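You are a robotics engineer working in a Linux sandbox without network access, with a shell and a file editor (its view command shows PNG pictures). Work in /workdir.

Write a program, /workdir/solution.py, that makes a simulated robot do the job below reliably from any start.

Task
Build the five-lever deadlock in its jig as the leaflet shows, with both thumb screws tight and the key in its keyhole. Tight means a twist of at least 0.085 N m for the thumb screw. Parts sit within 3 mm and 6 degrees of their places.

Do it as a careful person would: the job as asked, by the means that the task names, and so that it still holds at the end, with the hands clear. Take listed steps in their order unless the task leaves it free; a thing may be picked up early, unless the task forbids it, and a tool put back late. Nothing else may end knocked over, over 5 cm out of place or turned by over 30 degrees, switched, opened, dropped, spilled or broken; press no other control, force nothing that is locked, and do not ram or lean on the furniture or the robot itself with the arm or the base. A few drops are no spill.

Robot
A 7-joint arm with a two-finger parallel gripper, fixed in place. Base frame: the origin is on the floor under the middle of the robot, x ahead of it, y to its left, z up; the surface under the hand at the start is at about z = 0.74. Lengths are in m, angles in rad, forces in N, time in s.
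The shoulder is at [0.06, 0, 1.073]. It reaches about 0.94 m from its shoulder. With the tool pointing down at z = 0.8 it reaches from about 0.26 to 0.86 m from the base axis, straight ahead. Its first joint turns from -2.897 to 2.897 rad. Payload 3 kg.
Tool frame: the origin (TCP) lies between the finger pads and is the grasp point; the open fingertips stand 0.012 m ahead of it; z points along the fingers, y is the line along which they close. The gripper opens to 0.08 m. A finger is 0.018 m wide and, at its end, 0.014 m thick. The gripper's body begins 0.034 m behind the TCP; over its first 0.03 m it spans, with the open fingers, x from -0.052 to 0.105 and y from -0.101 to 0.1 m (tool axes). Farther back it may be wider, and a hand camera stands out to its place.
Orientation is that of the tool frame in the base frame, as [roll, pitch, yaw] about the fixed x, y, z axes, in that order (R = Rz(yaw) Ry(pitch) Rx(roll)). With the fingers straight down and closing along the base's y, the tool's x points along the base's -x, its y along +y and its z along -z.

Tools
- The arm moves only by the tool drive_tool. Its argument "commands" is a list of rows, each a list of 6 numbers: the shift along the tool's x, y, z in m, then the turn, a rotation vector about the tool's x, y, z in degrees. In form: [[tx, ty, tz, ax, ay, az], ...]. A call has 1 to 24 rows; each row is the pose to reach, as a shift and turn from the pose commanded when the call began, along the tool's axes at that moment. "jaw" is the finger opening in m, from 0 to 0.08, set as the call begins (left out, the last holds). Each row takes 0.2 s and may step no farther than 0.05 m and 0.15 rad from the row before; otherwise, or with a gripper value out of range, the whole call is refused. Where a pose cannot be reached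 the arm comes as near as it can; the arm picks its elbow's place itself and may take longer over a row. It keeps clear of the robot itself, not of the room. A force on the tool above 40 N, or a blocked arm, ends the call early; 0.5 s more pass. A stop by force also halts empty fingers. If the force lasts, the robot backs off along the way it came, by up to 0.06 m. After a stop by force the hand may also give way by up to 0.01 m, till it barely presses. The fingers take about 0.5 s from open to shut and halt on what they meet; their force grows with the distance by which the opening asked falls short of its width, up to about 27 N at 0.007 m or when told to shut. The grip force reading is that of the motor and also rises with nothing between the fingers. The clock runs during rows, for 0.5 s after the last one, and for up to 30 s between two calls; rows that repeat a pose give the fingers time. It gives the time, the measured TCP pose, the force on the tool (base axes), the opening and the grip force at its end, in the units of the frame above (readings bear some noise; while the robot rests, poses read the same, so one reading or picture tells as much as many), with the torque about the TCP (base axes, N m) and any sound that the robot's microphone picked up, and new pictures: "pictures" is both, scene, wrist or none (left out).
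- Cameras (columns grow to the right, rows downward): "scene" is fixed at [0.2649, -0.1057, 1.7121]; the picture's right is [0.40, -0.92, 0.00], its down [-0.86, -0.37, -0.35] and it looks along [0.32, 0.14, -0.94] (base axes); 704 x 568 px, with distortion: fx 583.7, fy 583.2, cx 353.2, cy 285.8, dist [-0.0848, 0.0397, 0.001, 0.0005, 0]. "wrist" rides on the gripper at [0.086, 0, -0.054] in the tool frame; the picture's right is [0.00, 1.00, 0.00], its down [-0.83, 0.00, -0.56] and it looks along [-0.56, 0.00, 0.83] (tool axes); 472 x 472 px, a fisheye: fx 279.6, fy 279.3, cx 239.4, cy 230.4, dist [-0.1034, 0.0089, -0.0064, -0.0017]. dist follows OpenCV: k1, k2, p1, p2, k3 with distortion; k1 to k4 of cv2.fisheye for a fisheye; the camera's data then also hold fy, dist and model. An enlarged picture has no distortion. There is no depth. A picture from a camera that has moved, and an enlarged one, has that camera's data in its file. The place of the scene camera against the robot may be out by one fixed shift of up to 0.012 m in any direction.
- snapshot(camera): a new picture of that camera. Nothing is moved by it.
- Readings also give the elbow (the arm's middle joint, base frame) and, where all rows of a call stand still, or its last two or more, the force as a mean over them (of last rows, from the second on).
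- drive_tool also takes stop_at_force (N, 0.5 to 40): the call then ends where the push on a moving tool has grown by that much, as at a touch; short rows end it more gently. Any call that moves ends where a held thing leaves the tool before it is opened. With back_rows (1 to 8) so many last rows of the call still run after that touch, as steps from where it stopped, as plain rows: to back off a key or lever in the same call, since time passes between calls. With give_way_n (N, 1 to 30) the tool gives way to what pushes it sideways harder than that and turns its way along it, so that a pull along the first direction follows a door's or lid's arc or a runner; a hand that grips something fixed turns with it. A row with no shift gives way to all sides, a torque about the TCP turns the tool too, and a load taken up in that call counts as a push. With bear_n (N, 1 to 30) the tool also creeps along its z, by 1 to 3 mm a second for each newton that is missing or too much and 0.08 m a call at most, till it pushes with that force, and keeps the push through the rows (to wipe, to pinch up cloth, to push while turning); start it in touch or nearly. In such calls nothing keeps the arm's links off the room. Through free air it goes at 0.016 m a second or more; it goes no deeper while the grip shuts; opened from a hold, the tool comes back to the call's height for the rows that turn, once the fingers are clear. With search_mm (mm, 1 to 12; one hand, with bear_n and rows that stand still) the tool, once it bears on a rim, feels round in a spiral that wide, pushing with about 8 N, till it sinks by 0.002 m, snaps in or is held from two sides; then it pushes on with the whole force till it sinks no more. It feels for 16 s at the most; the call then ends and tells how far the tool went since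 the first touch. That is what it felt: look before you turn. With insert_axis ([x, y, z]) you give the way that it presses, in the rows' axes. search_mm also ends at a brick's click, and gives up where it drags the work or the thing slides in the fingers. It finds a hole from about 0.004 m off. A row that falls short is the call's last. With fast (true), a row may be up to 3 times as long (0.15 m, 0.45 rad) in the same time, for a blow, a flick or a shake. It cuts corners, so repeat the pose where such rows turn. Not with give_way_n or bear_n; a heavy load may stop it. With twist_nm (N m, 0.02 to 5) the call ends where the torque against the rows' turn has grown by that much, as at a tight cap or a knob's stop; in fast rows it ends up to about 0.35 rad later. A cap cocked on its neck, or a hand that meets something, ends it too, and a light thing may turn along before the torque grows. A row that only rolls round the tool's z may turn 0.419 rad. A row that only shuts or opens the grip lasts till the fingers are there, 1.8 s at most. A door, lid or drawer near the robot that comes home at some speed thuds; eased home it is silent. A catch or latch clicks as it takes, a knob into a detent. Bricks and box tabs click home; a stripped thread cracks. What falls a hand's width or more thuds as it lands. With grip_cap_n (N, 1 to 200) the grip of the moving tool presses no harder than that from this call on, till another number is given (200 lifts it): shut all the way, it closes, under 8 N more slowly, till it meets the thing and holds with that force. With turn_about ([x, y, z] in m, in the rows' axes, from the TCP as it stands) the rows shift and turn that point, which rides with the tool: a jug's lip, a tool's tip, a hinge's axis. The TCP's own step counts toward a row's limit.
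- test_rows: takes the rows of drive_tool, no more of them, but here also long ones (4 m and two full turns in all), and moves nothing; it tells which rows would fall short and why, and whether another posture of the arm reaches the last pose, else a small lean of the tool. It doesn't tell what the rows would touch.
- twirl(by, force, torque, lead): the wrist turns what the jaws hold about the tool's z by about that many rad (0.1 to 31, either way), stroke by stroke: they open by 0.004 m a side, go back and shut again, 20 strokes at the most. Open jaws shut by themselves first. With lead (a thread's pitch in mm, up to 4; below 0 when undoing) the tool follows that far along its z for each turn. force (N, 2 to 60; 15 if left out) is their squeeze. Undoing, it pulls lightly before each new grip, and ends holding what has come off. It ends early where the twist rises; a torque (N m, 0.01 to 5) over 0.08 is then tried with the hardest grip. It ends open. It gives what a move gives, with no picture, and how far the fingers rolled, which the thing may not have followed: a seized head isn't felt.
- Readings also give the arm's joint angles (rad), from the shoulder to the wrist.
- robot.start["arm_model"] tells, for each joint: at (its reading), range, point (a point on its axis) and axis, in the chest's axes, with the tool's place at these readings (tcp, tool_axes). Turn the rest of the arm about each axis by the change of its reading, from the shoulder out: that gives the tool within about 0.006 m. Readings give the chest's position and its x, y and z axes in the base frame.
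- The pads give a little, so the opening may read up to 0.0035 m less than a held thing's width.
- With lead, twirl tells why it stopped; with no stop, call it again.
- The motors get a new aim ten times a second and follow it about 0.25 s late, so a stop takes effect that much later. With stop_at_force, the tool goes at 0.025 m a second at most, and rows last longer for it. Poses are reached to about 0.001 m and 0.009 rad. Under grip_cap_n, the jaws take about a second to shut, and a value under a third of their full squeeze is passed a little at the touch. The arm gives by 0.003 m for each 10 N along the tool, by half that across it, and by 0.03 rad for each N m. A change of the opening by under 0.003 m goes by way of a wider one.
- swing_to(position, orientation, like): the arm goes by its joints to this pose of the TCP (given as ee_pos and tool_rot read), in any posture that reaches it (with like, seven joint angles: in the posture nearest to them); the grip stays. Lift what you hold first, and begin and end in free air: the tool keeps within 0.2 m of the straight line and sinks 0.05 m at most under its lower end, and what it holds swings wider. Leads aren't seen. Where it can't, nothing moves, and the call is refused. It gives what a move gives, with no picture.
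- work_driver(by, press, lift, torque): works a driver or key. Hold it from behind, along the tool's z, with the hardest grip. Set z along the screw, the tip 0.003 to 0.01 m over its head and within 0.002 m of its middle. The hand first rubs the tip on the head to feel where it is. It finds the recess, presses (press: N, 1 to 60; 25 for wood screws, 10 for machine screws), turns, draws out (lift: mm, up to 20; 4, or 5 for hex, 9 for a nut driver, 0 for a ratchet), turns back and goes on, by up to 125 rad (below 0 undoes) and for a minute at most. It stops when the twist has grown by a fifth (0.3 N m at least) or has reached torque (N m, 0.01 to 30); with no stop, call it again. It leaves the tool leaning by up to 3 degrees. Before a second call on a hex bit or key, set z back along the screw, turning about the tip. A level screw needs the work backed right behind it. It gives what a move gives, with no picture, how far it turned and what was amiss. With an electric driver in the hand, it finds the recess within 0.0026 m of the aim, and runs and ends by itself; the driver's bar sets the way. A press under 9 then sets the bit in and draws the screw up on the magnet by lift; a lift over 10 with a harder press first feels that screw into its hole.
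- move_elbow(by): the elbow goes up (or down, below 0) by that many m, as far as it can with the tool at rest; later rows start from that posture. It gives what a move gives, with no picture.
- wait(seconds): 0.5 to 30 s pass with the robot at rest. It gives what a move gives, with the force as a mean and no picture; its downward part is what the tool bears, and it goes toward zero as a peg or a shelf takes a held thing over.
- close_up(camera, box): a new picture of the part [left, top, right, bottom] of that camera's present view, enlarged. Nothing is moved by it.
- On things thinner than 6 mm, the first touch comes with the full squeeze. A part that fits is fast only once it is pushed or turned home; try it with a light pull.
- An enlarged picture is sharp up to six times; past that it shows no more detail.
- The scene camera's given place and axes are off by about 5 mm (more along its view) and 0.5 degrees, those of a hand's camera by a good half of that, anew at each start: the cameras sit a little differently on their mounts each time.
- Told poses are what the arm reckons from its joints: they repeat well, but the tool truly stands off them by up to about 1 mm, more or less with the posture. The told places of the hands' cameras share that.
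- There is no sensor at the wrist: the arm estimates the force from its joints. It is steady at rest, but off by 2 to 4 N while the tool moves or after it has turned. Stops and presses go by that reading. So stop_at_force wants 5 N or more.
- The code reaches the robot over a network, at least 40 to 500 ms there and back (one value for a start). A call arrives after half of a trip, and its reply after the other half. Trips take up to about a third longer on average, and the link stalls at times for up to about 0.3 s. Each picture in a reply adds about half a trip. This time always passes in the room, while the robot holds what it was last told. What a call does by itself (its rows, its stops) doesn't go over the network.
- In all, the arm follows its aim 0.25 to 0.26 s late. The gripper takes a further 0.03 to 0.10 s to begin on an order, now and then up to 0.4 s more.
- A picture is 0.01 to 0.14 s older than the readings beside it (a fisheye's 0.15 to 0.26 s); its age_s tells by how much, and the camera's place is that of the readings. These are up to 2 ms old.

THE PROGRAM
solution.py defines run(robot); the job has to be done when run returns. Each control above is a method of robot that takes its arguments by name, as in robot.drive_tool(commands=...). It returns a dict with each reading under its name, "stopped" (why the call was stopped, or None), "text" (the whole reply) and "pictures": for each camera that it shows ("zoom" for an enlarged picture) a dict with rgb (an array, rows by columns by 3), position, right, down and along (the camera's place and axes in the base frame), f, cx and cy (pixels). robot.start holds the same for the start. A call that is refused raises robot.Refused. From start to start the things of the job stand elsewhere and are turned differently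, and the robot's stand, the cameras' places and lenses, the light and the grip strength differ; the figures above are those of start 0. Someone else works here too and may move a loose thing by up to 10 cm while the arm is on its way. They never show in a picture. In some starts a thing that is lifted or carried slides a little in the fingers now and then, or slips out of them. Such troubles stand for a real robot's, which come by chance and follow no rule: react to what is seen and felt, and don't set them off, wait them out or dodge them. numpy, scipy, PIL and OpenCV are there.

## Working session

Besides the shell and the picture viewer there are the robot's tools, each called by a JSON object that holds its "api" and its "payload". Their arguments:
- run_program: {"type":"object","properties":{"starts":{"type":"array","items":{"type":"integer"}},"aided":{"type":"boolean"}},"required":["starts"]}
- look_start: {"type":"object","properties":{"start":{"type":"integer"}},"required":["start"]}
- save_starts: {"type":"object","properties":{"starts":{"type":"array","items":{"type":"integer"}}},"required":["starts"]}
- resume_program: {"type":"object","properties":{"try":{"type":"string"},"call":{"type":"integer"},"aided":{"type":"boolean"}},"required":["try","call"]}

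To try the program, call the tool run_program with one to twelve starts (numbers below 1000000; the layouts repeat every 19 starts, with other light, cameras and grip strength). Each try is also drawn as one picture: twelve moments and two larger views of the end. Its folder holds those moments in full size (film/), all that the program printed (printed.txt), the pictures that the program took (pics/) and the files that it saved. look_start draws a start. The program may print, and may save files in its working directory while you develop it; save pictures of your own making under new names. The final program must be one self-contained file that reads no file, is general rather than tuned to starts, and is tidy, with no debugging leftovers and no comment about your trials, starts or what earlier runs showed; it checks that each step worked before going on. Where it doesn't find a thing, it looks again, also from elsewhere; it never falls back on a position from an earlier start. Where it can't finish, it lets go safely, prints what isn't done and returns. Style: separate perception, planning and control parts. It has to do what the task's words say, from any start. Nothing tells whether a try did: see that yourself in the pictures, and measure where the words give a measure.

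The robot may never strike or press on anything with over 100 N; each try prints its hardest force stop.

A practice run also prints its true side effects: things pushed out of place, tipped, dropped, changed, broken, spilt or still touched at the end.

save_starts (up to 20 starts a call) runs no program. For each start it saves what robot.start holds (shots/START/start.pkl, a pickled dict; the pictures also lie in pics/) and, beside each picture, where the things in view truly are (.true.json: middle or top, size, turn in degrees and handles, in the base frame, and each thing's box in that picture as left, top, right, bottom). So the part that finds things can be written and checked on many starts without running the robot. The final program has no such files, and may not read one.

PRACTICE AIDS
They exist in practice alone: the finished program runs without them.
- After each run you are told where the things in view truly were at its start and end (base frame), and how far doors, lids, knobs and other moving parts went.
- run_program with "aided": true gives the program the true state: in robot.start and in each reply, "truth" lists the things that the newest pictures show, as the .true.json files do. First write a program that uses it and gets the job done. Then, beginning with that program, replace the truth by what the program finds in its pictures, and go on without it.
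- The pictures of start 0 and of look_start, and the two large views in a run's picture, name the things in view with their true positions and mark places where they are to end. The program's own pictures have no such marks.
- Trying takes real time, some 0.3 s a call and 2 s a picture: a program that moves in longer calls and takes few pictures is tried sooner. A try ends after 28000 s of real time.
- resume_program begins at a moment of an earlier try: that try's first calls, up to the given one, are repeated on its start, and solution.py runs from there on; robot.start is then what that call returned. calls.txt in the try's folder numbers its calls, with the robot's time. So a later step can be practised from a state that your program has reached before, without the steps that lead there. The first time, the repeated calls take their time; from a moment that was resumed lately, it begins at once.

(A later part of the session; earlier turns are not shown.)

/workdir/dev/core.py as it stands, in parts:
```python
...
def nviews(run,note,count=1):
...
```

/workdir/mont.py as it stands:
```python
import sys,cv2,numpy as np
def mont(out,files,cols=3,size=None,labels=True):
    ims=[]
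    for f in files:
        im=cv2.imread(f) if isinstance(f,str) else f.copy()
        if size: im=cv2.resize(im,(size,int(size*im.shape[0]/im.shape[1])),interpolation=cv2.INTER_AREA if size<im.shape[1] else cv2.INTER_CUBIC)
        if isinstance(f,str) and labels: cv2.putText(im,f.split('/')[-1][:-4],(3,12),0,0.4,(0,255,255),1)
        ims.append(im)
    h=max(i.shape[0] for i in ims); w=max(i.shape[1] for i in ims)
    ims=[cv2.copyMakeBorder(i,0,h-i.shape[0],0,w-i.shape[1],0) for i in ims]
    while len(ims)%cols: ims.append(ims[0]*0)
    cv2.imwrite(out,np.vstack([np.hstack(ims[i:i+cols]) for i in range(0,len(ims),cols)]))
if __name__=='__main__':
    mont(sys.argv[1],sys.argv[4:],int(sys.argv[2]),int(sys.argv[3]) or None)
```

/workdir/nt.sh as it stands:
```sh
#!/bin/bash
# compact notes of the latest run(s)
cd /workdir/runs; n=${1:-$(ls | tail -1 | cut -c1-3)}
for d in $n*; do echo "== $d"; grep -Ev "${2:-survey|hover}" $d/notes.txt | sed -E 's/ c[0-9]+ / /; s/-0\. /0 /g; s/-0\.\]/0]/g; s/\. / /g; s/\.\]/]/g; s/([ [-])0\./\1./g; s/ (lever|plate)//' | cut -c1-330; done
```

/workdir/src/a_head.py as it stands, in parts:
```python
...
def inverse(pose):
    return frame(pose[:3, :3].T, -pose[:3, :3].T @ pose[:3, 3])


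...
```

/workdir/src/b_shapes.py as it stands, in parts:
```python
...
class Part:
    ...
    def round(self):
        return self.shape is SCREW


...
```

{"api": "run_program", "payload": {"starts": [1,2,4,5,6,7,8,9,12,14,16,17]}}

```text
start 1: the program ran to its end; ended at 508 s after 363 calls; force stops 0; side effects: none; picture: runs/020_start1/film.png
truly, at the start (base frame, m): lock case middle [0.139, 0.525, 0.753], turned 161.0 degrees; bolt keep middle [0.448, 0.635, 0.75], turned 96.0 degrees; dead bolt middle [0.27, 0.532, 0.749], turned 105.0 degrees; red lever middle [0.514, 0.445, 0.759], turned -45.0 degrees; white lever middle [0.417, 0.454, 0.759], turned -46.0 degrees; blue lever middle [0.558, 0.489, 0.759], turned -45.0 degrees; black lever middle [0.462, 0.396, 0.758], turned -45.0 degrees; green lever middle [0.46, 0.499, 0.759], turned -45.0 degrees; spacer plate middle [0.49, 0.53, 0.754], turned -46.0 degrees; cover plate middle [0.277, 0.795, 0.759], turned -45.0 degrees; lever key middle [0.596, 0.516, 0.784], turned -45.0 degrees; thumb screw middle [0.382, 0.379, 0.75], turned -51.0 degrees; thumb screw middle [0.666, 0.599, 0.75], turned 24.0 degrees; contact rotor middle [0.484, 0.19, 0.757], turned -45.0 degrees; detent ring middle [0.444, 0.229, 0.752], turned -45.0 degrees; switch base middle [0.521, 0.142, 0.76], turned -33.0 degrees
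truly, at the end (base frame, m): lock case middle [0.335, 0.592, 0.763], turned -45.0 degrees; bolt keep middle [0.382, 0.545, 0.76], turned -44.0 degrees; dead bolt middle [0.351, 0.585, 0.761], turned -45.0 degrees; white lever middle [0.337, 0.602, 0.759], turned -45.0 degrees; blue lever middle [0.337, 0.601, 0.761], turned -45.0 degrees; black lever middle [0.447, 0.374, 0.749], turned -37.0 degrees; green lever middle [0.46, 0.499, 0.759], turned -45.0 degrees; spacer plate middle [0.49, 0.53, 0.754], turned -46.0 degrees; cover plate middle [0.277, 0.795, 0.759], turned -45.0 degrees; lever key middle [0.596, 0.516, 0.784], turned -45.0 degrees; thumb screw middle [0.382, 0.379, 0.75], turned -51.0 degrees; thumb screw middle [0.666, 0.599, 0.75], turned 24.0 degrees; rivet middle [0.092, 0.793, 0.765], turned -45.0 degrees; rivet middle [0.126, 0.827, 0.765], turned -45.0 degrees; deadlock leaflet middle [0.503, 0.849, 0.873], turned -46.0 degrees; face cap middle [0.502, 0.27, 0.753], turned -45.0 degrees
Stopped: the black lever will not go in.
Not fitted: black lever, green lever, spacer plate, cover plate, thumb screw 1, thumb screw 2, key.
sim 508 s, cpu 53 s, 363 calls

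start 2: the program ran to its end; ended at 274 s after 139 calls; force stops 0; side effects: none; picture: runs/020_start2/film.png
truly, at the start (base frame, m): lock case middle [0.21, 0.638, 0.759], turned 159.0 degrees; bolt keep middle [0.524, 0.632, 0.75], turned 83.0 degrees; dead bolt middle [0.487, 0.752, 0.749], turned -30.0 degrees; red lever middle [0.585, 0.445, 0.759], turned -45.0 degrees; white lever middle [0.487, 0.455, 0.759], turned -45.0 degrees; blue lever middle [0.629, 0.489, 0.759], turned -45.0 degrees; black lever middle [0.541, 0.401, 0.759], turned -45.0 degrees; green lever middle [0.531, 0.499, 0.759], turned -45.0 degrees; spacer plate middle [0.572, 0.542, 0.759], turned -43.0 degrees; cover plate middle [0.344, 0.785, 0.759], turned -36.0 degrees; lever key middle [0.667, 0.515, 0.784], turned -45.0 degrees; thumb screw middle [0.355, 0.635, 0.761], turned -3.0 degrees; thumb screw middle [0.343, 0.428, 0.75], turned -145.0 degrees; detent ring middle [0.515, 0.229, 0.752], turned -45.0 degrees
truly, at the end (base frame, m): lock case middle [0.405, 0.593, 0.763], turned -45.0 degrees; bolt keep middle [0.453, 0.545, 0.76], turned -45.0 degrees; dead bolt middle [0.487, 0.752, 0.749], turned -30.0 degrees; red lever middle [0.585, 0.445, 0.759], turned -45.0 degrees; white lever middle [0.487, 0.455, 0.759], turned -45.0 degrees; blue lever middle [0.629, 0.489, 0.759], turned -45.0 degrees; black lever middle [0.541, 0.401, 0.759], turned -45.0 degrees; green lever middle [0.531, 0.499, 0.759], turned -45.0 degrees; spacer plate middle [0.572, 0.542, 0.759], turned -43.0 degrees; cover plate middle [0.344, 0.785, 0.759], turned -36.0 degrees; lever key middle [0.667, 0.515, 0.784], turned -45.0 degrees; thumb screw middle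 [0.355, 0.635, 0.761], turned -3.0 degrees; thumb screw middle [0.343, 0.428, 0.75], turned -145.0 degrees; rivet middle [0.163, 0.793, 0.765], turned -45.0 degrees; rivet middle [0.197, 0.827, 0.765], turned -45.0 degrees; face cap middle [0.573, 0.27, 0.753], turned -45.0 degrees
Stopped: the dead bolt cannot be found.
Not fitted: dead bolt, red lever, white lever, blue lever, black lever, green lever, spacer plate, cover plate, thumb screw 1, thumb screw 2, key.
sim 274 s, cpu 95 s, 139 calls

start 4: the program ran to its end; ended at 1103 s after 803 calls; force stops 0; side effects: none; picture: runs/020_start4/film.png
truly, at the start (base frame, m): lock case middle [0.259, 0.492, 0.753], turned 6.0 degrees; bolt keep middle [0.13, 0.559, 0.75], turned 157.0 degrees; dead bolt middle [0.242, 0.625, 0.757], turned -126.0 degrees; red lever middle [0.506, 0.439, 0.758], turned -45.0 degrees; white lever middle [0.416, 0.455, 0.759], turned -45.0 degrees; blue lever middle [0.558, 0.489, 0.759], turned -45.0 degrees; black lever middle [0.47, 0.401, 0.759], turned -45.0 degrees; green lever middle [0.46, 0.503, 0.759], turned -48.0 degrees; spacer plate middle [0.508, 0.542, 0.759], turned -46.0 degrees; cover plate middle [0.277, 0.795, 0.759], turned -45.0 degrees; lever key middle [0.596, 0.516, 0.784], turned -45.0 degrees; thumb screw middle [0.454, 0.603, 0.75], turned 136.0 degrees; thumb screw middle [0.609, 0.569, 0.75], turned -132.0 degrees; rivet middle [0.092, 0.793, 0.765], turned -45.0 degrees; rivet middle [0.126, 0.827, 0.765], turned -45.0 degrees; locking bar middle [0.058, 0.827, 0.76], turned -45.0 degrees
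truly, at the end (base frame, m): lock case middle [0.334, 0.593, 0.763], turned -45.0 degrees; bolt keep middle [0.382, 0.545, 0.76], turned -45.0 degrees; dead bolt middle [0.35, 0.586, 0.761], turned -46.0 degrees; cover plate middle [0.335, 0.593, 0.772], turned -46.0 degrees; lever key middle [0.596, 0.516, 0.784], turned -45.0 degrees; thumb screw middle [0.268, 0.491, 0.747], turned 135.0 degrees; thumb screw middle [0.609, 0.569, 0.75], turned -132.0 degrees; rivet middle [0.092, 0.793, 0.765], turned -45.0 degrees; deadlock leaflet middle [0.482, 0.835, 0.873], turned -48.0 degrees; rivet middle [0.126, 0.827, 0.765], turned -45.0 degrees; face cap middle [0.502, 0.27, 0.753], turned -45.0 degrees; detent ring middle [0.444, 0.229, 0.752], turned -45.0 degrees; locking bar middle [0.058, 0.827, 0.76], turned -45.0 degrees
Stopped: the thumb screw 1 will not go in.
Not fitted: thumb screw 1, thumb screw 2, key.
sim 1103 s, cpu 175 s, 803 calls

start 5: the program ran to its end; ended at 1336 s after 801 calls; force stops 0; side effects: none; picture: runs/020_start5/film.png
truly, at the start (base frame, m): lock case middle [0.52, 0.305, 0.761], turned -176.0 degrees; bolt keep middle [0.415, 0.153, 0.75], turned -99.0 degrees; dead bolt middle [0.514, 0.403, 0.753], turned -173.0 degrees; red lever middle [0.628, -0.099, 0.759], turned -90.0 degrees; white lever middle [0.557, -0.011, 0.758], turned -90.0 degrees; blue lever middle [0.69, -0.099, 0.759], turned -90.0 degrees; black lever middle [0.57, -0.096, 0.759], turned -88.0 degrees; green lever middle [0.617, -0.022, 0.757], turned -90.0 degrees; spacer plate middle [0.692, -0.019, 0.759], turned -97.0 degrees; cover plate middle [0.707, 0.307, 0.759], turned -91.0 degrees; lever key middle [0.736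, -0.107, 0.784], turned -90.0 degrees; thumb screw middle [0.697, 0.145, 0.75], turned -173.0 degrees; thumb screw middle [0.416, -0.14, 0.75], turned 84.0 degrees; rivet middle [0.576, 0.445, 0.765], turned -90.0 degrees; locking bar middle [0.576, 0.493, 0.76], turned -90.0 degrees; rivet middle [0.624, 0.445, 0.765], turned -90.0 degrees
truly, at the end (base frame, m): lock case middle [0.607, 0.133, 0.763], turned -90.0 degrees; bolt keep middle [0.607, 0.065, 0.76], turned -90.0 degrees; dead bolt middle [0.613, 0.116, 0.761], turned -90.0 degrees; cover plate middle [0.607, 0.133, 0.772], turned -91.0 degrees; lever key middle [0.736, -0.107, 0.784], turned -90.0 degrees; thumb screw middle [0.486, 0.182, 0.747], turned -90.0 degrees; thumb screw middle [0.416, -0.14, 0.75], turned 84.0 degrees; face cap middle [0.496, -0.214, 0.753], turned -90.0 degrees; detent ring middle [0.426, -0.202, 0.752], turned -90.0 degrees; deadlock leaflet middle [0.905, 0.127, 0.873], turned -88.0 degrees; contact rotor middle [0.426, -0.258, 0.757], turned -90.0 degrees; ignition housing middle [0.496, -0.297, 0.769], turned -100.0 degrees
Stopped: the thumb screw 1 will not go in.
Not fitted: thumb screw 1, thumb screw 2, key.
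sim 1335 s, cpu 181 s, 801 calls

start 6: the program ran to its end; ended at 1395 s after 1015 calls; force stops 0; side effects: none; picture: runs/020_start6/film.png
truly, at the start (base frame, m): lock case middle [0.5, 0.396, 0.761], turned 57.0 degrees; bolt keep middle [0.688, 0.121, 0.75], turned -76.0 degrees; dead bolt middle [0.47, 0.223, 0.755], turned -167.0 degrees; red lever middle [0.568, -0.048, 0.758], turned -90.0 degrees; white lever middle [0.508, 0.036, 0.759], turned -90.0 degrees; blue lever middle [0.64, -0.049, 0.759], turned -90.0 degrees; black lever middle [0.516, -0.049, 0.759], turned -90.0 degrees; green lever middle [0.582, 0.029, 0.759], turned -85.0 degrees; spacer plate middle [0.638, 0.027, 0.759], turned -90.0 degrees; cover plate middle [0.649, 0.362, 0.759], turned -90.0 degrees; lever key middle [0.686, -0.057, 0.784], turned -90.0 degrees; thumb screw middle [0.402, 0.097, 0.75], turned 142.0 degrees; thumb screw middle [0.437, 0.144, 0.75], turned -44.0 degrees; face cap middle [0.446, -0.164, 0.753], turned -90.0 degrees; ignition housing middle [0.446, -0.247, 0.769], turned -100.0 degrees; detent ring middle [0.376, -0.152, 0.752], turned -90.0 degrees
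truly, at the end (base frame, m): lock case middle [0.557, 0.183, 0.763], turned -90.0 degrees; bolt keep middle [0.556, 0.115, 0.76], turned -90.0 degrees; dead bolt middle [0.563, 0.167, 0.761], turned -90.0 degrees; cover plate middle [0.557, 0.183, 0.772], turned -90.0 degrees; lever key middle [0.686, -0.057, 0.784], turned -90.0 degrees; thumb screw middle [0.402, 0.097, 0.75], turned 142.0 degrees; thumb screw middle [0.418, 0.187, 0.747], turned 5.0 degrees; rivet middle [0.526, 0.495, 0.765], turned -90.0 degrees; rivet middle [0.574, 0.495, 0.765], turned -90.0 degrees; deadlock leaflet middle [0.857, 0.203, 0.873], turned -83.0 degrees; face cap middle [0.446, -0.164, 0.753], turned -90.0 degrees; detent ring middle [0.376, -0.152, 0.752], turned -90.0 degrees; locking bar middle [0.526, 0.543, 0.76], turned -90.0 degrees
Stopped: the thumb screw 1 will not go in.
Not fitted: thumb screw 1, thumb screw 2, key.
sim 1395 s, cpu 171 s, 1015 calls

start 7: the program ran to its end; ended at 1034 s after 644 calls; force stops 0; side effects: none; picture: runs/020_start7/film.png
truly, at the start (base frame, m): lock case middle [0.482, 0.205, 0.758], turned -21.0 degrees; bolt keep middle [0.729, -0.057, 0.75], turned 173.0 degrees; dead bolt middle [0.496, 0.073, 0.754], turned -133.0 degrees; red lever middle [0.628, -0.249, 0.759], turned -90.0 degrees; white lever middle [0.566, -0.173, 0.759], turned -90.0 degrees; blue lever middle [0.69, -0.249, 0.759], turned -90.0 degrees; black lever middle [0.566, -0.249, 0.759], turned -90.0 degrees; green lever middle [0.618, -0.164, 0.758], turned -83.0 degrees; spacer plate middle [0.67, -0.158, 0.749], turned -90.0 degrees; cover plate middle [0.708, 0.166, 0.759], turned -90.0 degrees; lever key middle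 [0.736, -0.257, 0.784], turned -90.0 degrees; thumb screw middle [0.585, 0.007, 0.761], turned -13.0 degrees; thumb screw middle [0.511, 0.005, 0.75], turned -52.0 degrees; rivet middle [0.576, 0.295, 0.765], turned -90.0 degrees; locking bar middle [0.576, 0.343, 0.76], turned -90.0 degrees; lock cylinder middle [0.576, 0.391, 0.758], turned -90.0 degrees
truly, at the end (base frame, m): lock case middle [0.481, 0.205, 0.758], turned -22.0 degrees; bolt keep middle [0.729, -0.057, 0.75], turned 173.0 degrees; dead bolt middle [0.496, 0.073, 0.754], turned -133.0 degrees; red lever middle [0.628, -0.249, 0.759], turned -90.0 degrees; white lever middle [0.566, -0.173, 0.759], turned -90.0 degrees; blue lever middle [0.69, -0.249, 0.759], turned -90.0 degrees; black lever middle [0.566, -0.249, 0.759], turned -90.0 degrees; green lever middle [0.618, -0.164, 0.758], turned -83.0 degrees; spacer plate middle [0.67, -0.158, 0.749], turned -90.0 degrees; cover plate middle [0.708, 0.166, 0.759], turned -90.0 degrees; lever key middle [0.736, -0.257, 0.784], turned -90.0 degrees; thumb screw middle [0.509, -0.052, 0.751], turned -118.0 degrees; thumb screw middle [0.511, 0.005, 0.75], turned -52.0 degrees; rivet middle [0.576, 0.295, 0.765], turned -90.0 degrees; rivet middle [0.624, 0.295, 0.765], turned -90.0 degrees; deadlock leaflet middle [0.878, -0.096, 0.873], turned -92.0 degrees
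Stopped: the lock case will not go in.
Not fitted: lock case, bolt keep, dead bolt, red lever, white lever, blue lever, black lever, green lever, spacer plate, cover plate, thumb screw 1, thumb screw 2, key.
sim 1034 s, cpu 50 s, 644 calls

start 8: the program ran to its end; ended at 317 s after 183 calls; force stops 0; side effects: none; picture: runs/020_start8/film.png
truly, at the start (base frame, m): lock case middle [0.183, 0.599, 0.753], turned -91.0 degrees; bolt keep middle [0.282, 0.5, 0.75], turned -150.0 degrees; dead bolt middle [0.436, 0.765, 0.753], turned 177.0 degrees; red lever middle [0.549, 0.48, 0.759], turned -45.0 degrees; white lever middle [0.447, 0.493, 0.759], turned -45.0 degrees; blue lever middle [0.593, 0.524, 0.759], turned -45.0 degrees; black lever middle [0.503, 0.435, 0.759], turned -46.0 degrees; green lever middle [0.496, 0.534, 0.759], turned -45.0 degrees; spacer plate middle [0.549, 0.595, 0.749], turned -47.0 degrees; cover plate middle [0.311, 0.821, 0.759], turned -46.0 degrees; lever key middle [0.631, 0.551, 0.784], turned -45.0 degrees; thumb screw middle [0.414, 0.632, 0.757], turned 135.0 degrees; thumb screw middle [0.463, 0.653, 0.75], turned -18.0 degrees; detent ring middle [0.479, 0.265, 0.752], turned -45.0 degrees; contact rotor middle [0.519, 0.225, 0.757], turned -45.0 degrees; face cap middle [0.537, 0.306, 0.753], turned -45.0 degrees
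truly, at the end (base frame, m): lock case middle [0.371, 0.629, 0.763], turned -45.0 degrees; bolt keep middle [0.418, 0.581, 0.76], turned -45.0 degrees; dead bolt middle [0.436, 0.765, 0.753], turned 177.0 degrees; red lever middle [0.549, 0.48, 0.759], turned -45.0 degrees; white lever middle [0.447, 0.493, 0.759], turned -45.0 degrees; blue lever middle [0.593, 0.524, 0.759], turned -45.0 degrees; black lever middle [0.503, 0.435, 0.759], turned -46.0 degrees; green lever middle [0.496, 0.534, 0.759], turned -45.0 degrees; spacer plate middle [0.549, 0.595, 0.749], turned -47.0 degrees; cover plate middle [0.311, 0.821, 0.759], turned -46.0 degrees; lever key middle [0.631, 0.551, 0.784], turned -45.0 degrees; thumb screw middle [0.36, 0.442, 0.747], turned -135.0 degrees; thumb screw middle [0.463, 0.653, 0.75], turned -18.0 degrees; rivet middle [0.128, 0.828, 0.765], turned -45.0 degrees; rivet middle [0.162, 0.862, 0.765], turned -45.0 degrees; deadlock leaflet middle [0.559, 0.873, 0.873], turned -42.0 degrees
Stopped: the dead bolt cannot be found.
Not fitted: dead bolt, red lever, white lever, blue lever, black lever, green lever, spacer plate, cover plate, thumb screw 1, thumb screw 2, key.
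sim 317 s, cpu 106 s, 183 calls

start 9: the program ran to its end; ended at 1132 s after 799 calls; force stops 0; side effects: none; picture: runs/020_start9/film.png
truly, at the start (base frame, m): lock case middle [0.54, 0.574, 0.753], turned -124.0 degrees; bolt keep middle [0.48, 0.299, 0.756], turned 161.0 degrees; dead bolt middle [0.312, 0.429, 0.749], turned 143.0 degrees; red lever middle [0.62, 0.339, 0.759], turned -45.0 degrees; white lever middle [0.522, 0.349, 0.759], turned -41.0 degrees; blue lever middle [0.664, 0.383, 0.759], turned -45.0 degrees; black lever middle [0.576, 0.295, 0.759], turned -45.0 degrees; green lever middle [0.559, 0.388, 0.759], turned -56.0 degrees; spacer plate middle [0.609, 0.435, 0.759], turned -45.0 degrees; cover plate middle [0.375, 0.681, 0.759], turned -39.0 degrees; lever key middle [0.702, 0.41, 0.784], turned -45.0 degrees; thumb screw middle [0.424, 0.382, 0.75], turned 178.0 degrees; thumb screw middle [0.437, 0.513, 0.761], turned 54.0 degrees; detent ring middle [0.55, 0.123, 0.752], turned -45.0 degrees; rivet middle [0.198, 0.687, 0.765], turned -45.0 degrees; face cap middle [0.608, 0.164, 0.753], turned -45.0 degrees
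truly, at the end (base frame, m): lock case middle [0.441, 0.487, 0.763], turned -45.0 degrees; bolt keep middle [0.488, 0.44, 0.76], turned -45.0 degrees; dead bolt middle [0.456, 0.48, 0.761], turned -44.0 degrees; cover plate middle [0.441, 0.488, 0.772], turned -45.0 degrees; lever key middle [0.702, 0.41, 0.784], turned -45.0 degrees; thumb screw middle [0.424, 0.382, 0.75], turned 178.0 degrees; thumb screw middle [0.349, 0.437, 0.747], turned -90.0 degrees; rivet middle [0.198, 0.687, 0.765], turned -45.0 degrees; rivet middle [0.232, 0.721, 0.765], turned -45.0 degrees; face cap middle [0.608, 0.164, 0.753], turned -45.0 degrees; detent ring middle [0.55, 0.123, 0.752], turned -45.0 degrees; deadlock leaflet middle [0.622, 0.76, 0.873], turned -47.0 degrees; locking bar middle [0.164, 0.721, 0.76], turned -45.0 degrees
Stopped: the thumb screw 1 will not go in.
Not fitted: thumb screw 1, thumb screw 2, key.
sim 1132 s, cpu 151 s, 799 calls

start 12: the program ran to its end; ended at 1120 s after 808 calls; force stops 0; side effects: none; picture: runs/020_start12/film.png
truly, at the start (base frame, m): lock case middle [0.528, -0.221, 0.761], turned -129.0 degrees; bolt keep middle [0.606, -0.267, 0.758], turned -7.0 degrees; dead bolt middle [0.438, -0.143, 0.749], turned 43.0 degrees; red lever middle [0.339, -0.549, 0.759], turned -135.0 degrees; white lever middle [0.349, -0.452, 0.759], turned -135.0 degrees; blue lever middle [0.385, -0.594, 0.759], turned -136.0 degrees; black lever middle [0.295, -0.506, 0.759], turned -135.0 degrees; green lever middle [0.393, -0.496, 0.759], turned -135.0 degrees; spacer plate middle [0.435, -0.538, 0.759], turned -135.0 degrees; cover plate middle [0.689, -0.312, 0.759], turned -135.0 degrees; lever key middle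 [0.41, -0.631, 0.784], turned -135.0 degrees; thumb screw middle [0.401, -0.661, 0.758], turned -144.0 degrees; thumb screw middle [0.53, -0.478, 0.75], turned 101.0 degrees; contact rotor middle [0.084, -0.519, 0.757], turned -135.0 degrees; detent ring middle [0.123, -0.479, 0.752], turned -135.0 degrees; switch base middle [0.036, -0.556, 0.76], turned -123.0 degrees
truly, at the end (base frame, m): lock case middle [0.487, -0.37, 0.763], turned -135.0 degrees; bolt keep middle [0.439, -0.418, 0.76], turned -134.0 degrees; dead bolt middle [0.48, -0.385, 0.761], turned -135.0 degrees; spacer plate middle [0.495, -0.37, 0.769], turned -135.0 degrees; cover plate middle [0.487, -0.369, 0.772], turned -134.0 degrees; lever key middle [0.41, -0.631, 0.784], turned -135.0 degrees; thumb screw middle [0.401, -0.661, 0.758], turned -144.0 degrees; thumb screw middle [0.434, -0.281, 0.747], turned -1.0 degrees; rivet middle [0.687, -0.128, 0.765], turned -135.0 degrees; rivet middle [0.721, -0.162, 0.765], turned -135.0 degrees; deadlock leaflet middle [0.676, -0.596, 0.873], turned -131.0 degrees; face cap middle [0.164, -0.537, 0.753], turned -135.0 degrees; detent ring middle [0.123, -0.479, 0.752], turned -135.0 degrees; locking bar middle [0.721, -0.094, 0.76], turned -135.0 degrees
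Stopped: the thumb screw 1 will not go in.
Not fitted: thumb screw 1, thumb screw 2, key.
sim 1120 s, cpu 121 s, 808 calls

start 14: the program ran to its end; ended at 354 s after 183 calls; force stops 3, the hardest at 40 N; side effects: none; picture: runs/020_start14/film.png
truly, at the start (base frame, m): lock case middle [0.331, 0.535, 0.76], turned -174.0 degrees; bolt keep middle [0.621, 0.538, 0.75], turned -152.0 degrees; dead bolt middle [0.536, 0.488, 0.758], turned -160.0 degrees; red lever middle [0.691, 0.339, 0.759], turned -45.0 degrees; white lever middle [0.586, 0.356, 0.759], turned -46.0 degrees; blue lever middle [0.73, 0.381, 0.759], turned -43.0 degrees; black lever middle [0.647, 0.295, 0.759], turned -45.0 degrees; green lever middle [0.635, 0.389, 0.759], turned -49.0 degrees; spacer plate middle [0.678, 0.436, 0.759], turned -50.0 degrees; cover plate middle [0.454, 0.689, 0.759], turned -45.0 degrees; lever key middle [0.773, 0.41, 0.784], turned -45.0 degrees; thumb screw middle [0.557, 0.606, 0.75], turned -71.0 degrees; thumb screw middle [0.406, 0.411, 0.75], turned -53.0 degrees; detent ring middle [0.621, 0.123, 0.752], turned -45.0 degrees; contact rotor middle [0.66, 0.084, 0.757], turned -45.0 degrees; face cap middle [0.679, 0.164, 0.753], turned -45.0 degrees
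truly, at the end (base frame, m): lock case middle [0.331, 0.535, 0.76], turned -174.0 degrees; bolt keep middle [0.621, 0.538, 0.75], turned -152.0 degrees; dead bolt middle [0.535, 0.488, 0.758], turned -163.0 degrees; red lever middle [0.691, 0.339, 0.759], turned -45.0 degrees; white lever middle [0.586, 0.356, 0.759], turned -46.0 degrees; blue lever middle [0.73, 0.381, 0.759], turned -43.0 degrees; black lever middle [0.647, 0.295, 0.759], turned -45.0 degrees; green lever middle [0.635, 0.389, 0.759], turned -49.0 degrees; spacer plate middle [0.678, 0.436, 0.759], turned -50.0 degrees; cover plate middle [0.454, 0.689, 0.759], turned -45.0 degrees; lever key middle [0.773, 0.41, 0.784], turned -45.0 degrees; thumb screw middle [0.557, 0.606, 0.75], turned -71.0 degrees; thumb screw middle [0.406, 0.411, 0.75], turned -53.0 degrees; rivet middle [0.269, 0.687, 0.765], turned -45.0 degrees; rivet middle [0.303, 0.721, 0.765], turned -45.0 degrees; deadlock leaflet middle [0.788, 0.628, 0.873], turned -43.0 degrees
Stopped: the lock case will not go in.
Not fitted: lock case, bolt keep, dead bolt, red lever, white lever, blue lever, black lever, green lever, spacer plate, cover plate, thumb screw 1, thumb screw 2, key.
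sim 354 s, cpu 33 s, 183 calls

start 16: the program ran to its end; ended at 1127 s after 951 calls; force stops 0; side effects: none; picture: runs/020_start16/film.png
truly, at the start (base frame, m): lock case middle [0.275, 0.652, 0.761], turned 53.0 degrees; bolt keep middle [0.466, 0.597, 0.75], turned 4.0 degrees; dead bolt middle [0.282, 0.488, 0.753], turned -67.0 degrees; red lever middle [0.585, 0.374, 0.759], turned -45.0 degrees; white lever middle [0.487, 0.384, 0.759], turned -45.0 degrees; blue lever middle [0.629, 0.418, 0.759], turned -45.0 degrees; black lever middle [0.541, 0.33, 0.759], turned -45.0 degrees; green lever middle [0.524, 0.428, 0.759], turned -52.0 degrees; spacer plate middle [0.562, 0.476, 0.759], turned -45.0 degrees; cover plate middle [0.348, 0.724, 0.759], turned -45.0 degrees; lever key middle [0.667, 0.445, 0.784], turned -45.0 degrees; thumb screw middle [0.316, 0.573, 0.758], turned 78.0 degrees; thumb screw middle [0.437, 0.511, 0.761], turned -19.0 degrees; face cap middle [0.573, 0.199, 0.753], turned -45.0 degrees; detent ring middle [0.515, 0.158, 0.752], turned -45.0 degrees; contact rotor middle [0.554, 0.119, 0.757], turned -45.0 degrees
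truly, at the end (base frame, m): lock case middle [0.406, 0.523, 0.763], turned -45.0 degrees; bolt keep middle [0.453, 0.475, 0.76], turned -45.0 degrees; dead bolt middle [0.422, 0.515, 0.761], turned -45.0 degrees; cover plate middle [0.406, 0.523, 0.772], turned -45.0 degrees; lever key middle [0.667, 0.445, 0.784], turned -45.0 degrees; thumb screw middle [0.316, 0.573, 0.758], turned 78.0 degrees; thumb screw middle [0.304, 0.455, 0.747], turned -90.0 degrees; rivet middle [0.163, 0.722, 0.765], turned -45.0 degrees; rivet middle [0.197, 0.756, 0.765], turned -45.0 degrees; face cap middle [0.573, 0.199, 0.753], turned -45.0 degrees; deadlock leaflet middle [0.621, 0.758, 0.873], turned -44.0 degrees; detent ring middle [0.515, 0.158, 0.752], turned -45.0 degrees; locking bar middle [0.129, 0.756, 0.76], turned -45.0 degrees
Stopped: the thumb screw 1 will not go in.
Not fitted: thumb screw 1, thumb screw 2, key.
sim 1127 s, cpu 136 s, 951 calls

start 17: the program ran to its end; ended at 387 s after 259 calls; force stops 0; side effects: none; picture: runs/020_start17/film.png
truly, at the start (base frame, m): lock case middle [0.35, 0.446, 0.753], turned -45.0 degrees; bolt keep middle [0.577, 0.567, 0.75], turned 157.0 degrees; dead bolt middle [0.475, 0.606, 0.758], turned -38.0 degrees; red lever middle [0.655, 0.374, 0.759], turned -45.0 degrees; white lever middle [0.558, 0.384, 0.759], turned -45.0 degrees; blue lever middle [0.699, 0.418, 0.759], turned -45.0 degrees; black lever middle [0.608, 0.328, 0.759], turned -43.0 degrees; green lever middle [0.602, 0.428, 0.759], turned -45.0 degrees; spacer plate middle [0.638, 0.474, 0.759], turned -58.0 degrees; cover plate middle [0.418, 0.724, 0.759], turned -45.0 degrees; lever key middle [0.737,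 0.445, 0.784], turned -45.0 degrees; thumb screw middle [0.443, 0.538, 0.761], turned -66.0 degrees; thumb screw middle [0.687, 0.543, 0.75], turned 6.0 degrees; rivet middle [0.234, 0.722, 0.765], turned -45.0 degrees; rivet middle [0.268, 0.756, 0.765], turned -45.0 degrees
truly, at the end (base frame, m): lock case middle [0.476, 0.522, 0.763], turned -45.0 degrees; bolt keep middle [0.524, 0.475, 0.76], turned -45.0 degrees; dead bolt middle [0.475, 0.606, 0.757], turned -33.0 degrees; red lever middle [0.655, 0.374, 0.759], turned -45.0 degrees; white lever middle [0.558, 0.384, 0.759], turned -45.0 degrees; blue lever middle [0.699, 0.418, 0.759], turned -45.0 degrees; black lever middle [0.608, 0.328, 0.759], turned -43.0 degrees; green lever middle [0.602, 0.428, 0.759], turned -45.0 degrees; spacer plate middle [0.638, 0.474, 0.759], turned -58.0 degrees; cover plate middle [0.418, 0.724, 0.759], turned -45.0 degrees; lever key middle [0.737, 0.445, 0.784], turned -45.0 degrees; thumb screw middle [0.448, 0.387, 0.751], turned -85.0 degrees; thumb screw middle [0.687, 0.543, 0.75], turned 6.0 degrees; rivet middle [0.234, 0.722, 0.765], turned -45.0 degrees; rivet middle [0.268, 0.756, 0.765], turned -45.0 degrees; deadlock leaflet middle [0.718, 0.708, 0.873], turned -42.0 degrees
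Stopped: the dead bolt will not go in.
Not fitted: dead bolt, red lever, white lever, blue lever, black lever, green lever, spacer plate, cover plate, thumb screw 1, thumb screw 2, key.
sim 387 s, cpu 54 s, 259 calls
```

```bash
cd /workdir; for s in 4 7; do ./nt.sh 020_start$s "survey|above|base" | tail -9; done;  for s in 14 17 "1/"; do ./nt.sh 020_start$s "survey|above|base" 2>/dev/null| tail -12; done; grep -v "survey\|above\|base" runs/020_start1/notes.txt | tail -34 | cut -c1-130 | head -22
```

```text
237 in hand thumb screw 1 e0.53 f0.79 d[.1 0 -.1][-.1 -.6 .1]
238 in hand thumb screw 1 e0.55 f0.82 d[-.1 0 .1][.1 .2 0]
241 down 8.5 True err[-.1 .3 12.1][-.1 -.1 0] F[.7 1.7 1.9] gap 12.8
242 in hand thumb screw 1 e0.54 f0.82 d[-.1 0 0][-.1 -.1 .1]
243 in hand thumb screw 1 e0.56 f0.82 d[.1 0 -.1][.1 -.5 0]
246 down 7.5 True err[.2 .2 12.1][.1 .2 -.1] F[1.2 .6 2.1] gap 12.8
247 in hand thumb screw 1 e0.54 f0.81 d[0 -.8 0][0 -.3 -.1]
248 in hand thumb screw 1 e0.55 f0.78 d[.3 .8 -.2][0 -.3 .1]
249 MISHAP the thumb screw 1 does not go in
194 in hand lock case e0.64 f1.00 d[-.1 0 0][0 -.2 0]
195 in hand lock case e0.63 f1.00 d[0 0 0][0 0 0]
198 down .0 True err[-.1 -.1 5.4][.3 .2 -.2] F[3.2 -.5 2.8] gap 59.9
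199 in hand lock case e0.66 f0.99 d[0 0 0][0 0 0]
200 in hand lock case e0.64 f0.99 d[0 0 0][-.1 .1 0]
203 down .0 True err[0 .3 5][.1 0 0] F[2.1 -.8 2.2] gap 59.9
204 in hand lock case e0.64 f0.99 d[-.2 0 .1][.1 -.4 0]
205 in hand lock case e0.63 f0.99 d[0 0 0][0 0 0]
206 MISHAP the lock case does not go in
46 PLAN dead bolt to [75 -180 -10] p0 cost3 o14 f0.0 t10/10 y153/-45
47 hover dead bolt e0.60 f1.00 d[-.1 -.3 -.1][.1 0 -.4]
48 gripped err[.5 .4 .4][.2 0 -.2] F[2.8 -3 8.5] gap 19.6
49 STOPPED drive_tool stopped in row 6: the held thing left the tool; the commanded pose is F[-1.5, -1.4, 6.4]
50 MISHAP stopped in row 6: the held thing left the tool; the commanded pose is now the measured one
51 inspect lock case e0.66 f0.98 [-162.4 -91.6 -2.3] y-129.1 t7.5
52 inspect dead bolt e0.57 f0.88 [15.6 17.7 -1.3] y-117.4 t2.3
53 PLAN dead bolt to [75 -180 -10] p0 cost9 o14 f0.0 t5/5 y-27/45
54 hover dead bolt e0.59 f0.96 d[-.3 .3 0][0 .1 -.5]
55 gripped err[.1 -.8 0][.1 -.1 0] F[-.9 -3.2 1.8] gap 19.6
56 STOPPED drive_tool stopped in row 5: the force on the tool passed its limit at 40 N (the F[-.7, 1.0, 2.1]
57 MISHAP stopped in row 5: the force on the tool passed its limit at 40 N (the readings are from after the stop); the commanded pose is now the measured one
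69 inspect dead bolt e0.64 f0.98 [-60.1 55.8 -1.1] y10.5 t22.8
70 PLAN dead bolt to [-25 -160 -10] p4 cost8 o14 f0.0 t18/10 y40/30
71 hover dead bolt e0.66 f1.00 d[-.2 -.3 -.2][0 -.1 .1]
72 MISHAP the fingers cannot get at the dead bolt
73 inspect dead bolt e0.64 f0.98 [-60 55.7 -1.2] y10.9 t22.9
74 PLAN dead bolt to [-25 -160 -10] p3 cost8 o14 f0.0 t7/20 y11/0
75 hover dead bolt e0.58 f0.98 d[.1 -.3 -.1][0 0 0]
76 MISHAP the fingers cannot get at the dead bolt
77 inspect dead bolt e0.65 f0.99 [-59.8 56.3 -1.5] y11.0 t21.6
78 PLAN dead bolt to [-25 -160 -10] p4 cost8 o14 f0.0 t17/20 y39/30
79 hover dead bolt e0.61 f1.00 d[-.3 -.1 -.1][0 -.1 .2]
80 MISHAP the fingers cannot get at the dead bolt
== 020_start1/w035.pkl
== 020_start1/w042.pkl
== 020_start1/w054.pkl
== 020_start1/w066.pkl
== 020_start1/w078.pkl
== 020_start1/w090.pkl
== 020_start1/w102.pkl
== 020_start1/w111.pkl
== 020_start1/w113.pkl
== 020_start1/w115.pkl
== 020_start1/w117.pkl
== 020_start1/w119.pkl
83 c247 in hand white lever e0.83 f0.83 d[0.1 0. -0.][0.2 0.1 -0.]
86 c259 down 16.7 False err[0.1 -0.3 16.7][0.2 -0.1 -0.2] F[2.2 -0.1 -2.3] gap 23.0
87 c260 in hand white lever e0.85 f0.84 d[-0. 0. -0.][0.1 -0.1 -0.1]
88 c266 inspect white lever e0.74 f0.96 [-25.6 5.5 7.7] y-0.0 t1.1
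89 c266 seat white lever e0.74 f0.96 d[0. 0.1 -0.1][-0. 0. -0.2]
90 c270 inspect blue lever e0.81 f0.95 [210.2 80.8 8.2] y0.0 t0.5
91 c270 PLAN blue lever to [-26. 5. 10.] p0 cost11 o9 f13.6 t24/24 y90/90
92 c273 hover blue lever e0.84 f0.95 d[-0.3 -0.5 -0.1][0. -0. 0.]
93 c285 gripped err[-0.7 -0.2 -0.2][0.1 -0.4 0.] F[-0.1 0.6 -2.1] gap 22.7
94 c287 in hand blue lever e0.82 f0.94 d[-0.1 -0. -0.5][-0.2 -0.5 -0.2]
95 c289 in hand blue lever e0.81 f0.94 d[0.1 0. -0.][-0.4 0. -0.2]
98 c300 down 13.5 False err[0.3 -0.7 13.9][0.2 0.1 0.] F[1.1 -0.6 -2.9] gap 22.7
99 c301 in hand blue lever e0.84 f0.95 d[0. -0. -0.][-0.1 -0. -0.]
100 c307 inspect blue lever e0.75 f0.94 [-25.1 4.8 10.3] y0.0 t1.0
101 c307 seat blue lever e0.75 f0.94 d[0.4 -0.5 0.2][-0. 0. -0.1]
102 c311 inspect black lever e0.75 f0.94 [207.5 -51.5 4.9] y-0.2 t37.9
103 c311 PLAN black lever to [211. -42. 8.] p5 cost10 o9 f0.0 t23/15 y-0/-0
104 c313 hover black lever e0.65 f0.97 d[-0. 0.3 -0.2][-0.1 -0. -0.2]
105 c323 gripped err[-0.2 0.3 -0.3][-0.1 -0. -0.4] F[1.4 -0.6 -3.5] gap 56.7
106 c325 in hand black lever e0.82 f0.97 d[0.4 0.3 -1.][-0.4 -1.6 0.1]
107 c326 STOPPED drive_tool stopped in row 7: the held thing left the tool; the commanded pose is F[1.4, -1.2, -2.7]
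108 c326 MISHAP stopped in row 7: the held thing left the tool; the commanded pose is now the measured one
```

```bash
cd /workdir && head -2 runs/020_start7/notes.txt; grep -h "PLAN\|MISHAP\|seat" runs/020_start7/notes.txt | cut -c1-110 | head; grep -h "base" runs/020_start7/notes.txt | tail -2; ls runs/020_start7/n20[12]*; python mont.py pics/a.png 3 480 runs/020_start7/n001_[01].jpg runs/020_start7/n201_0.jpg runs/020_start7/n204_0.jpg runs/020_start4/n244_0.jpg runs/020_start4/n247_0.jpg
```

```text
1 c18 jig e0.51 f0.75 [3.3 1. 0.2] y-0.1 t0.0
2 c20 offset [-0.3 0.2 0.1] z 750.2
18 c40 PLAN thumb screw 1 to [50. -100. -10.] p0 cost1 o14 f0.0 t0/0 y127/24
23 c75 PLAN lock case to [0. 0. 0.] p2 cost12 o14 f0.0 t25/20 y159/90
58 c165 MISHAP the lock case does not go in
60 c182 PLAN lock case to [0. 0. 0.] p2 cost13 o14 f0.0 t35/30 y158/90
95 c284 MISHAP the lock case does not go in
97 c301 PLAN lock case to [0. 0. 0.] p2 cost20 o14 f0.0 t25/20 y158/90
132 c399 MISHAP the lock case does not go in
134 c416 PLAN lock case to [0. 0. 0.] p2 cost21 o14 f0.0 t35/30 y158/90
169 c512 MISHAP the lock case does not go in
171 c529 PLAN lock case to [0. 0. 0.] p2 cost28 o14 f0.0 t25/20 y158/90
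196 c605 base e0.61 f0.66 d[0.8 -0.2 -0.][0.1 0. -0.3]
201 c619 base e0.61 f0.67 d[0.5 -0.3 -0.3][0. 0. -0.]
runs/020_start7/n201_0.jpg
```

View /workdir/pics/a.png

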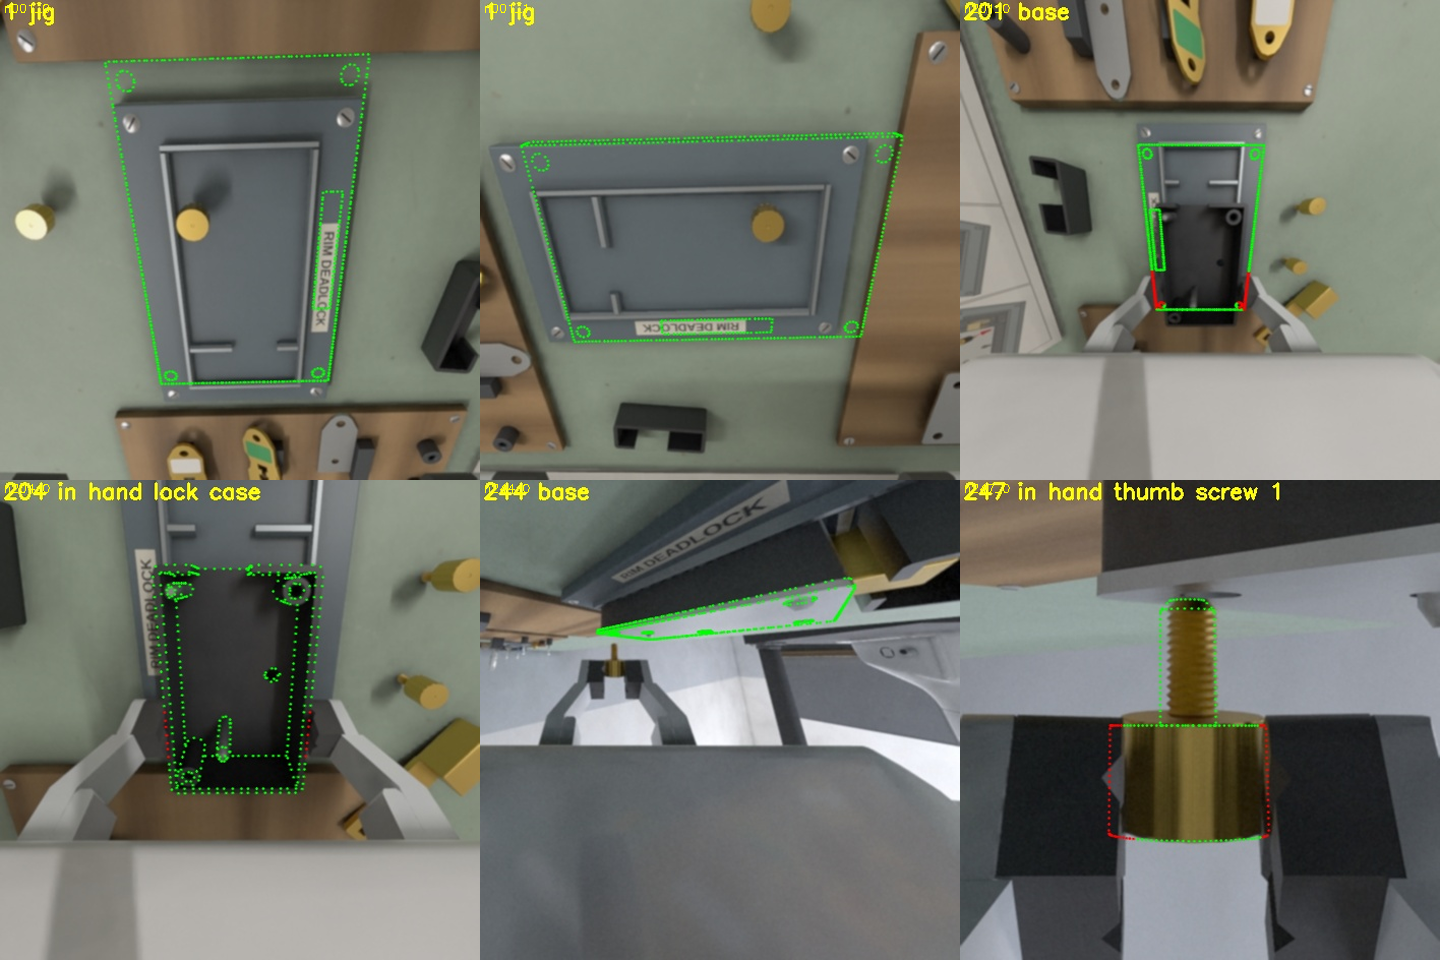

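```bash
cd /workdir && for s in 4 12; do ./nt.sh 020_start$s "survey|above|base" | sed -n '/seat cover/,$p' | head -14; done; for s in 5 6 9 16; do ./nt.sh 020_start$s "survey|above|base|in hand|hover|down|gripped" | sed -n '/seat cover/,$p' | sed -n 2,9p | cut -c1-110; done
```

```text
155 seat cover e0.80 f1.00 d[-.3 -.7 .7][0 0 -.3]
156 inspect thumb screw 1 e0.68 f0.94 [77.2 90.5 -9.5] y45.1 t2.6
157 PLAN thumb screw 1 to [-42 21 12] p0 cost4 o14 f0.9 t3/0 y37/29
158 hover thumb screw 1 e0.61 f0.97 d[0 -.1 0][0 0 .1]
159 gripped err[-.2 .1 -.2][0 0 -.2] F[-.3 1.6 -2.1] gap 12.8
160 in hand thumb screw 1 e0.79 f0.98 d[2.5 -.5 -2.2][.6 -1.5 0]
161 in hand thumb screw 1 e0.76 f0.99 d[.3 0 -.3][0 -.3 0]
164 down 4.3 True err[.6 .7 14.2][-.2 .3 0] F[-.4 .3 5.9] gap 12.8
165 in hand thumb screw 1 e0.76 f0.98 d[.3 .2 -.1][-.4 .8 0]
166 in hand thumb screw 1 e0.76 f0.98 d[0 0 -.1][-.3 -.3 0]
169 down 4.5 True err[-.4 1.1 14.2][.2 .1 -.1] F[0 1.1 6.9] gap 12.8
170 in hand thumb screw 1 e0.78 f0.97 d[1.1 0 -.3][-.2 2.9 0]
171 in hand thumb screw 1 e0.76 f0.97 d[-.2 0 .1][-.1 -.3 0]
174 down 4.7 True err[-.3 1.3 14.3][.2 .4 -.1] F[2.4 -.3 6.6] gap 12.8
135 seat cover e0.75 f0.99 d[-.5 -.3 1.1][0 0 -.3]
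136 inspect thumb screw 1 e0.66 f0.96 [45 106.3 -9.2] y-4.5 t2.4
137 PLAN thumb screw 1 to [-42 22 12] p0 cost4 o14 f1.3 t0/0 y16/29
138 hover thumb screw 1 e0.62 f0.96 d[.2 -.4 0][0 0 -.7]
139 gripped err[.5 -.5 -.1][-.3 -.1 -.2] F[-.1 1.6 1.5] gap 12.9
140 in hand thumb screw 1 e0.76 f0.96 d[2.1 -.2 -2][-.2 -.3 0]
141 in hand thumb screw 1 e0.72 f0.96 d[-.2 .1 .2][-.1 1.7 0]
144 down 4.4 True err[-.2 .2 11.4][.2 0 -.1] F[2.5 -.7 6] gap 12.9
145 in hand thumb screw 1 e0.66 f0.97 d[.5 -.1 .2][.2 .2 0]
146 in hand thumb screw 1 e0.73 f0.96 d[1.5 .1 -.7][-.2 2.6 0]
149 down 4.6 True err[-.1 .8 14][.1 0 .1] F[-.7 -2.3 10] gap 12.9
150 in hand thumb screw 1 e0.72 f0.96 d[.6 .1 -.2][-.2 1.3 0]
151 in hand thumb screw 1 e0.71 f0.95 d[-.1 0 0][-.1 0 0]
154 down 5.0 True err[-.3 .4 14][.2 .1 0] F[0 -1.8 9.8] gap 12.9
146 inspect thumb screw 1 e0.71 f0.96 [-13.2 90.2 -9.4] y1.7 t2.5
147 PLAN thumb screw 1 to [-41 22 12] p0 cost4 o14 f0.8 t3/0 y35/30
182 MISHAP the thumb screw 1 does not go in
183 inspect thumb screw 1 e0.71 f0.95 [-13.7 89.5 -9.8] y-55.4 t2.5
184 PLAN thumb screw 1 to [-41 22 12] p0 cost4 o14 f0.8 t0/0 y24/30
219 MISHAP the thumb screw 1 does not go in
220 inspect thumb screw 1 e0.67 f0.93 [-28.4 119 9.6] y90.1 t175.0
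221 PLAN thumb screw 1 to [-31 -107 5] p4 cost18 o5 f8.2 t12/48 y63/137
161 inspect thumb screw 1 e0.47 f0.96 [37.8 -119.2 21.6] y88.5 t177.3
162 PLAN thumb screw 1 to [50 -109 4] p1 cost12 o14 f2.8 t47/18 y135/1
166 MISHAP the thumb screw 1 sits too awkwardly in the fingers
167 inspect thumb screw 1 e0.71 f0.95 [38.1 -120.4 -9.3] y88.1 t2.8
168 PLAN thumb screw 1 to [-41 23 12] p0 cost4 o14 f0.7 t3/0 y33/50
203 MISHAP the thumb screw 1 does not go in
204 inspect thumb screw 1 e0.70 f0.98 [37.1 -121 -9.2] y90.5 t2.1
205 PLAN thumb screw 1 to [-41 23 12] p0 cost4 o14 f0.7 t0/0 y52/50
149 inspect thumb screw 1 e0.66 f0.96 [48.9 -137.9 -9.7] y47.1 t2.0
150 PLAN thumb screw 1 to [-42 21 12] p0 cost4 o14 f0.8 t0/0 y14/30
185 MISHAP the thumb screw 1 does not go in
186 inspect thumb screw 1 e0.67 f0.97 [48.8 -138.7 -9.9] y47.3 t2.2
187 PLAN thumb screw 1 to [-42 21 12] p0 cost4 o14 f0.8 t0/0 y36/30
222 MISHAP the thumb screw 1 does not go in
223 inspect thumb screw 1 e0.53 f0.97 [48.9 -138.6 -4.4] y-150.4 t89.2
224 PLAN thumb screw 1 to [57 -167 -3] p1 cost9 o14 f0.6 t1/0 y30/45
142 inspect thumb screw 1 e0.67 f0.97 [48.6 -97.6 -8.7] y-68.0 t2.6
143 PLAN thumb screw 1 to [-41 22 12] p0 cost4 o14 f0.7 t3/0 y16/30
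178 MISHAP the thumb screw 1 does not go in
179 inspect thumb screw 1 e0.67 f0.96 [48.2 -97 -9.5] y-71.5 t2.0
180 PLAN thumb screw 1 to [-41 22 12] p0 cost4 o14 f0.7 t0/0 y32/30
215 MISHAP the thumb screw 1 does not go in
216 inspect thumb screw 1 e0.66 f0.96 [48.4 -97.5 -9.4] y48.2 t2.4
217 PLAN thumb screw 1 to [-41 22 12] p0 cost4 o14 f0.7 t0/0 y-3/30
```

```bash
cd /workdir/dev; cat > t.py <<'X'
from core import *
import re
ims=[]
for run,n in (('020_start4',247),('020_start4',160),('020_start12',140)):
    v=nviews(run,n)[0];print(v.focus,v.centre,v.rgb.shape, (inverse(v.tool)@v.pose).round(2)[:3].tolist())
    c=np.array(v.rgb.shape[:2])//2
    im=cv2.imread(glob.glob(f'../runs/{run}/n{n}_0.jpg')[0])
    im=im[c[0]-230:c[0]+230,c[1]-150:c[1]+150];ims.append(cv2.resize(im,None,fx=1.6,fy=1.6,interpolation=cv2.INTER_CUBIC))
mont('../pics/a.png',ims,3)
X
python t.py
```

```text
1139.8 [ 191.9 -121.5] (472, 472, 3) [[0.0, -0.83, -0.56, 92.31], [1.0, 0.0, 0.0, -3.78], [-0.0, -0.56, 0.83, -57.38]]
1222.8 [ 191.6 -170.2] (472, 472, 3) [[0.0, -0.83, -0.56, 92.31], [1.0, 0.0, 0.0, -3.78], [-0.0, -0.56, 0.83, -57.38]]
1112.4 [ 239.6 -126.2] (472, 472, 3) [[0.0, -0.83, -0.56, 84.39], [1.0, 0.0, -0.0, 0.42], [0.0, -0.56, 0.83, -51.93]]
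```

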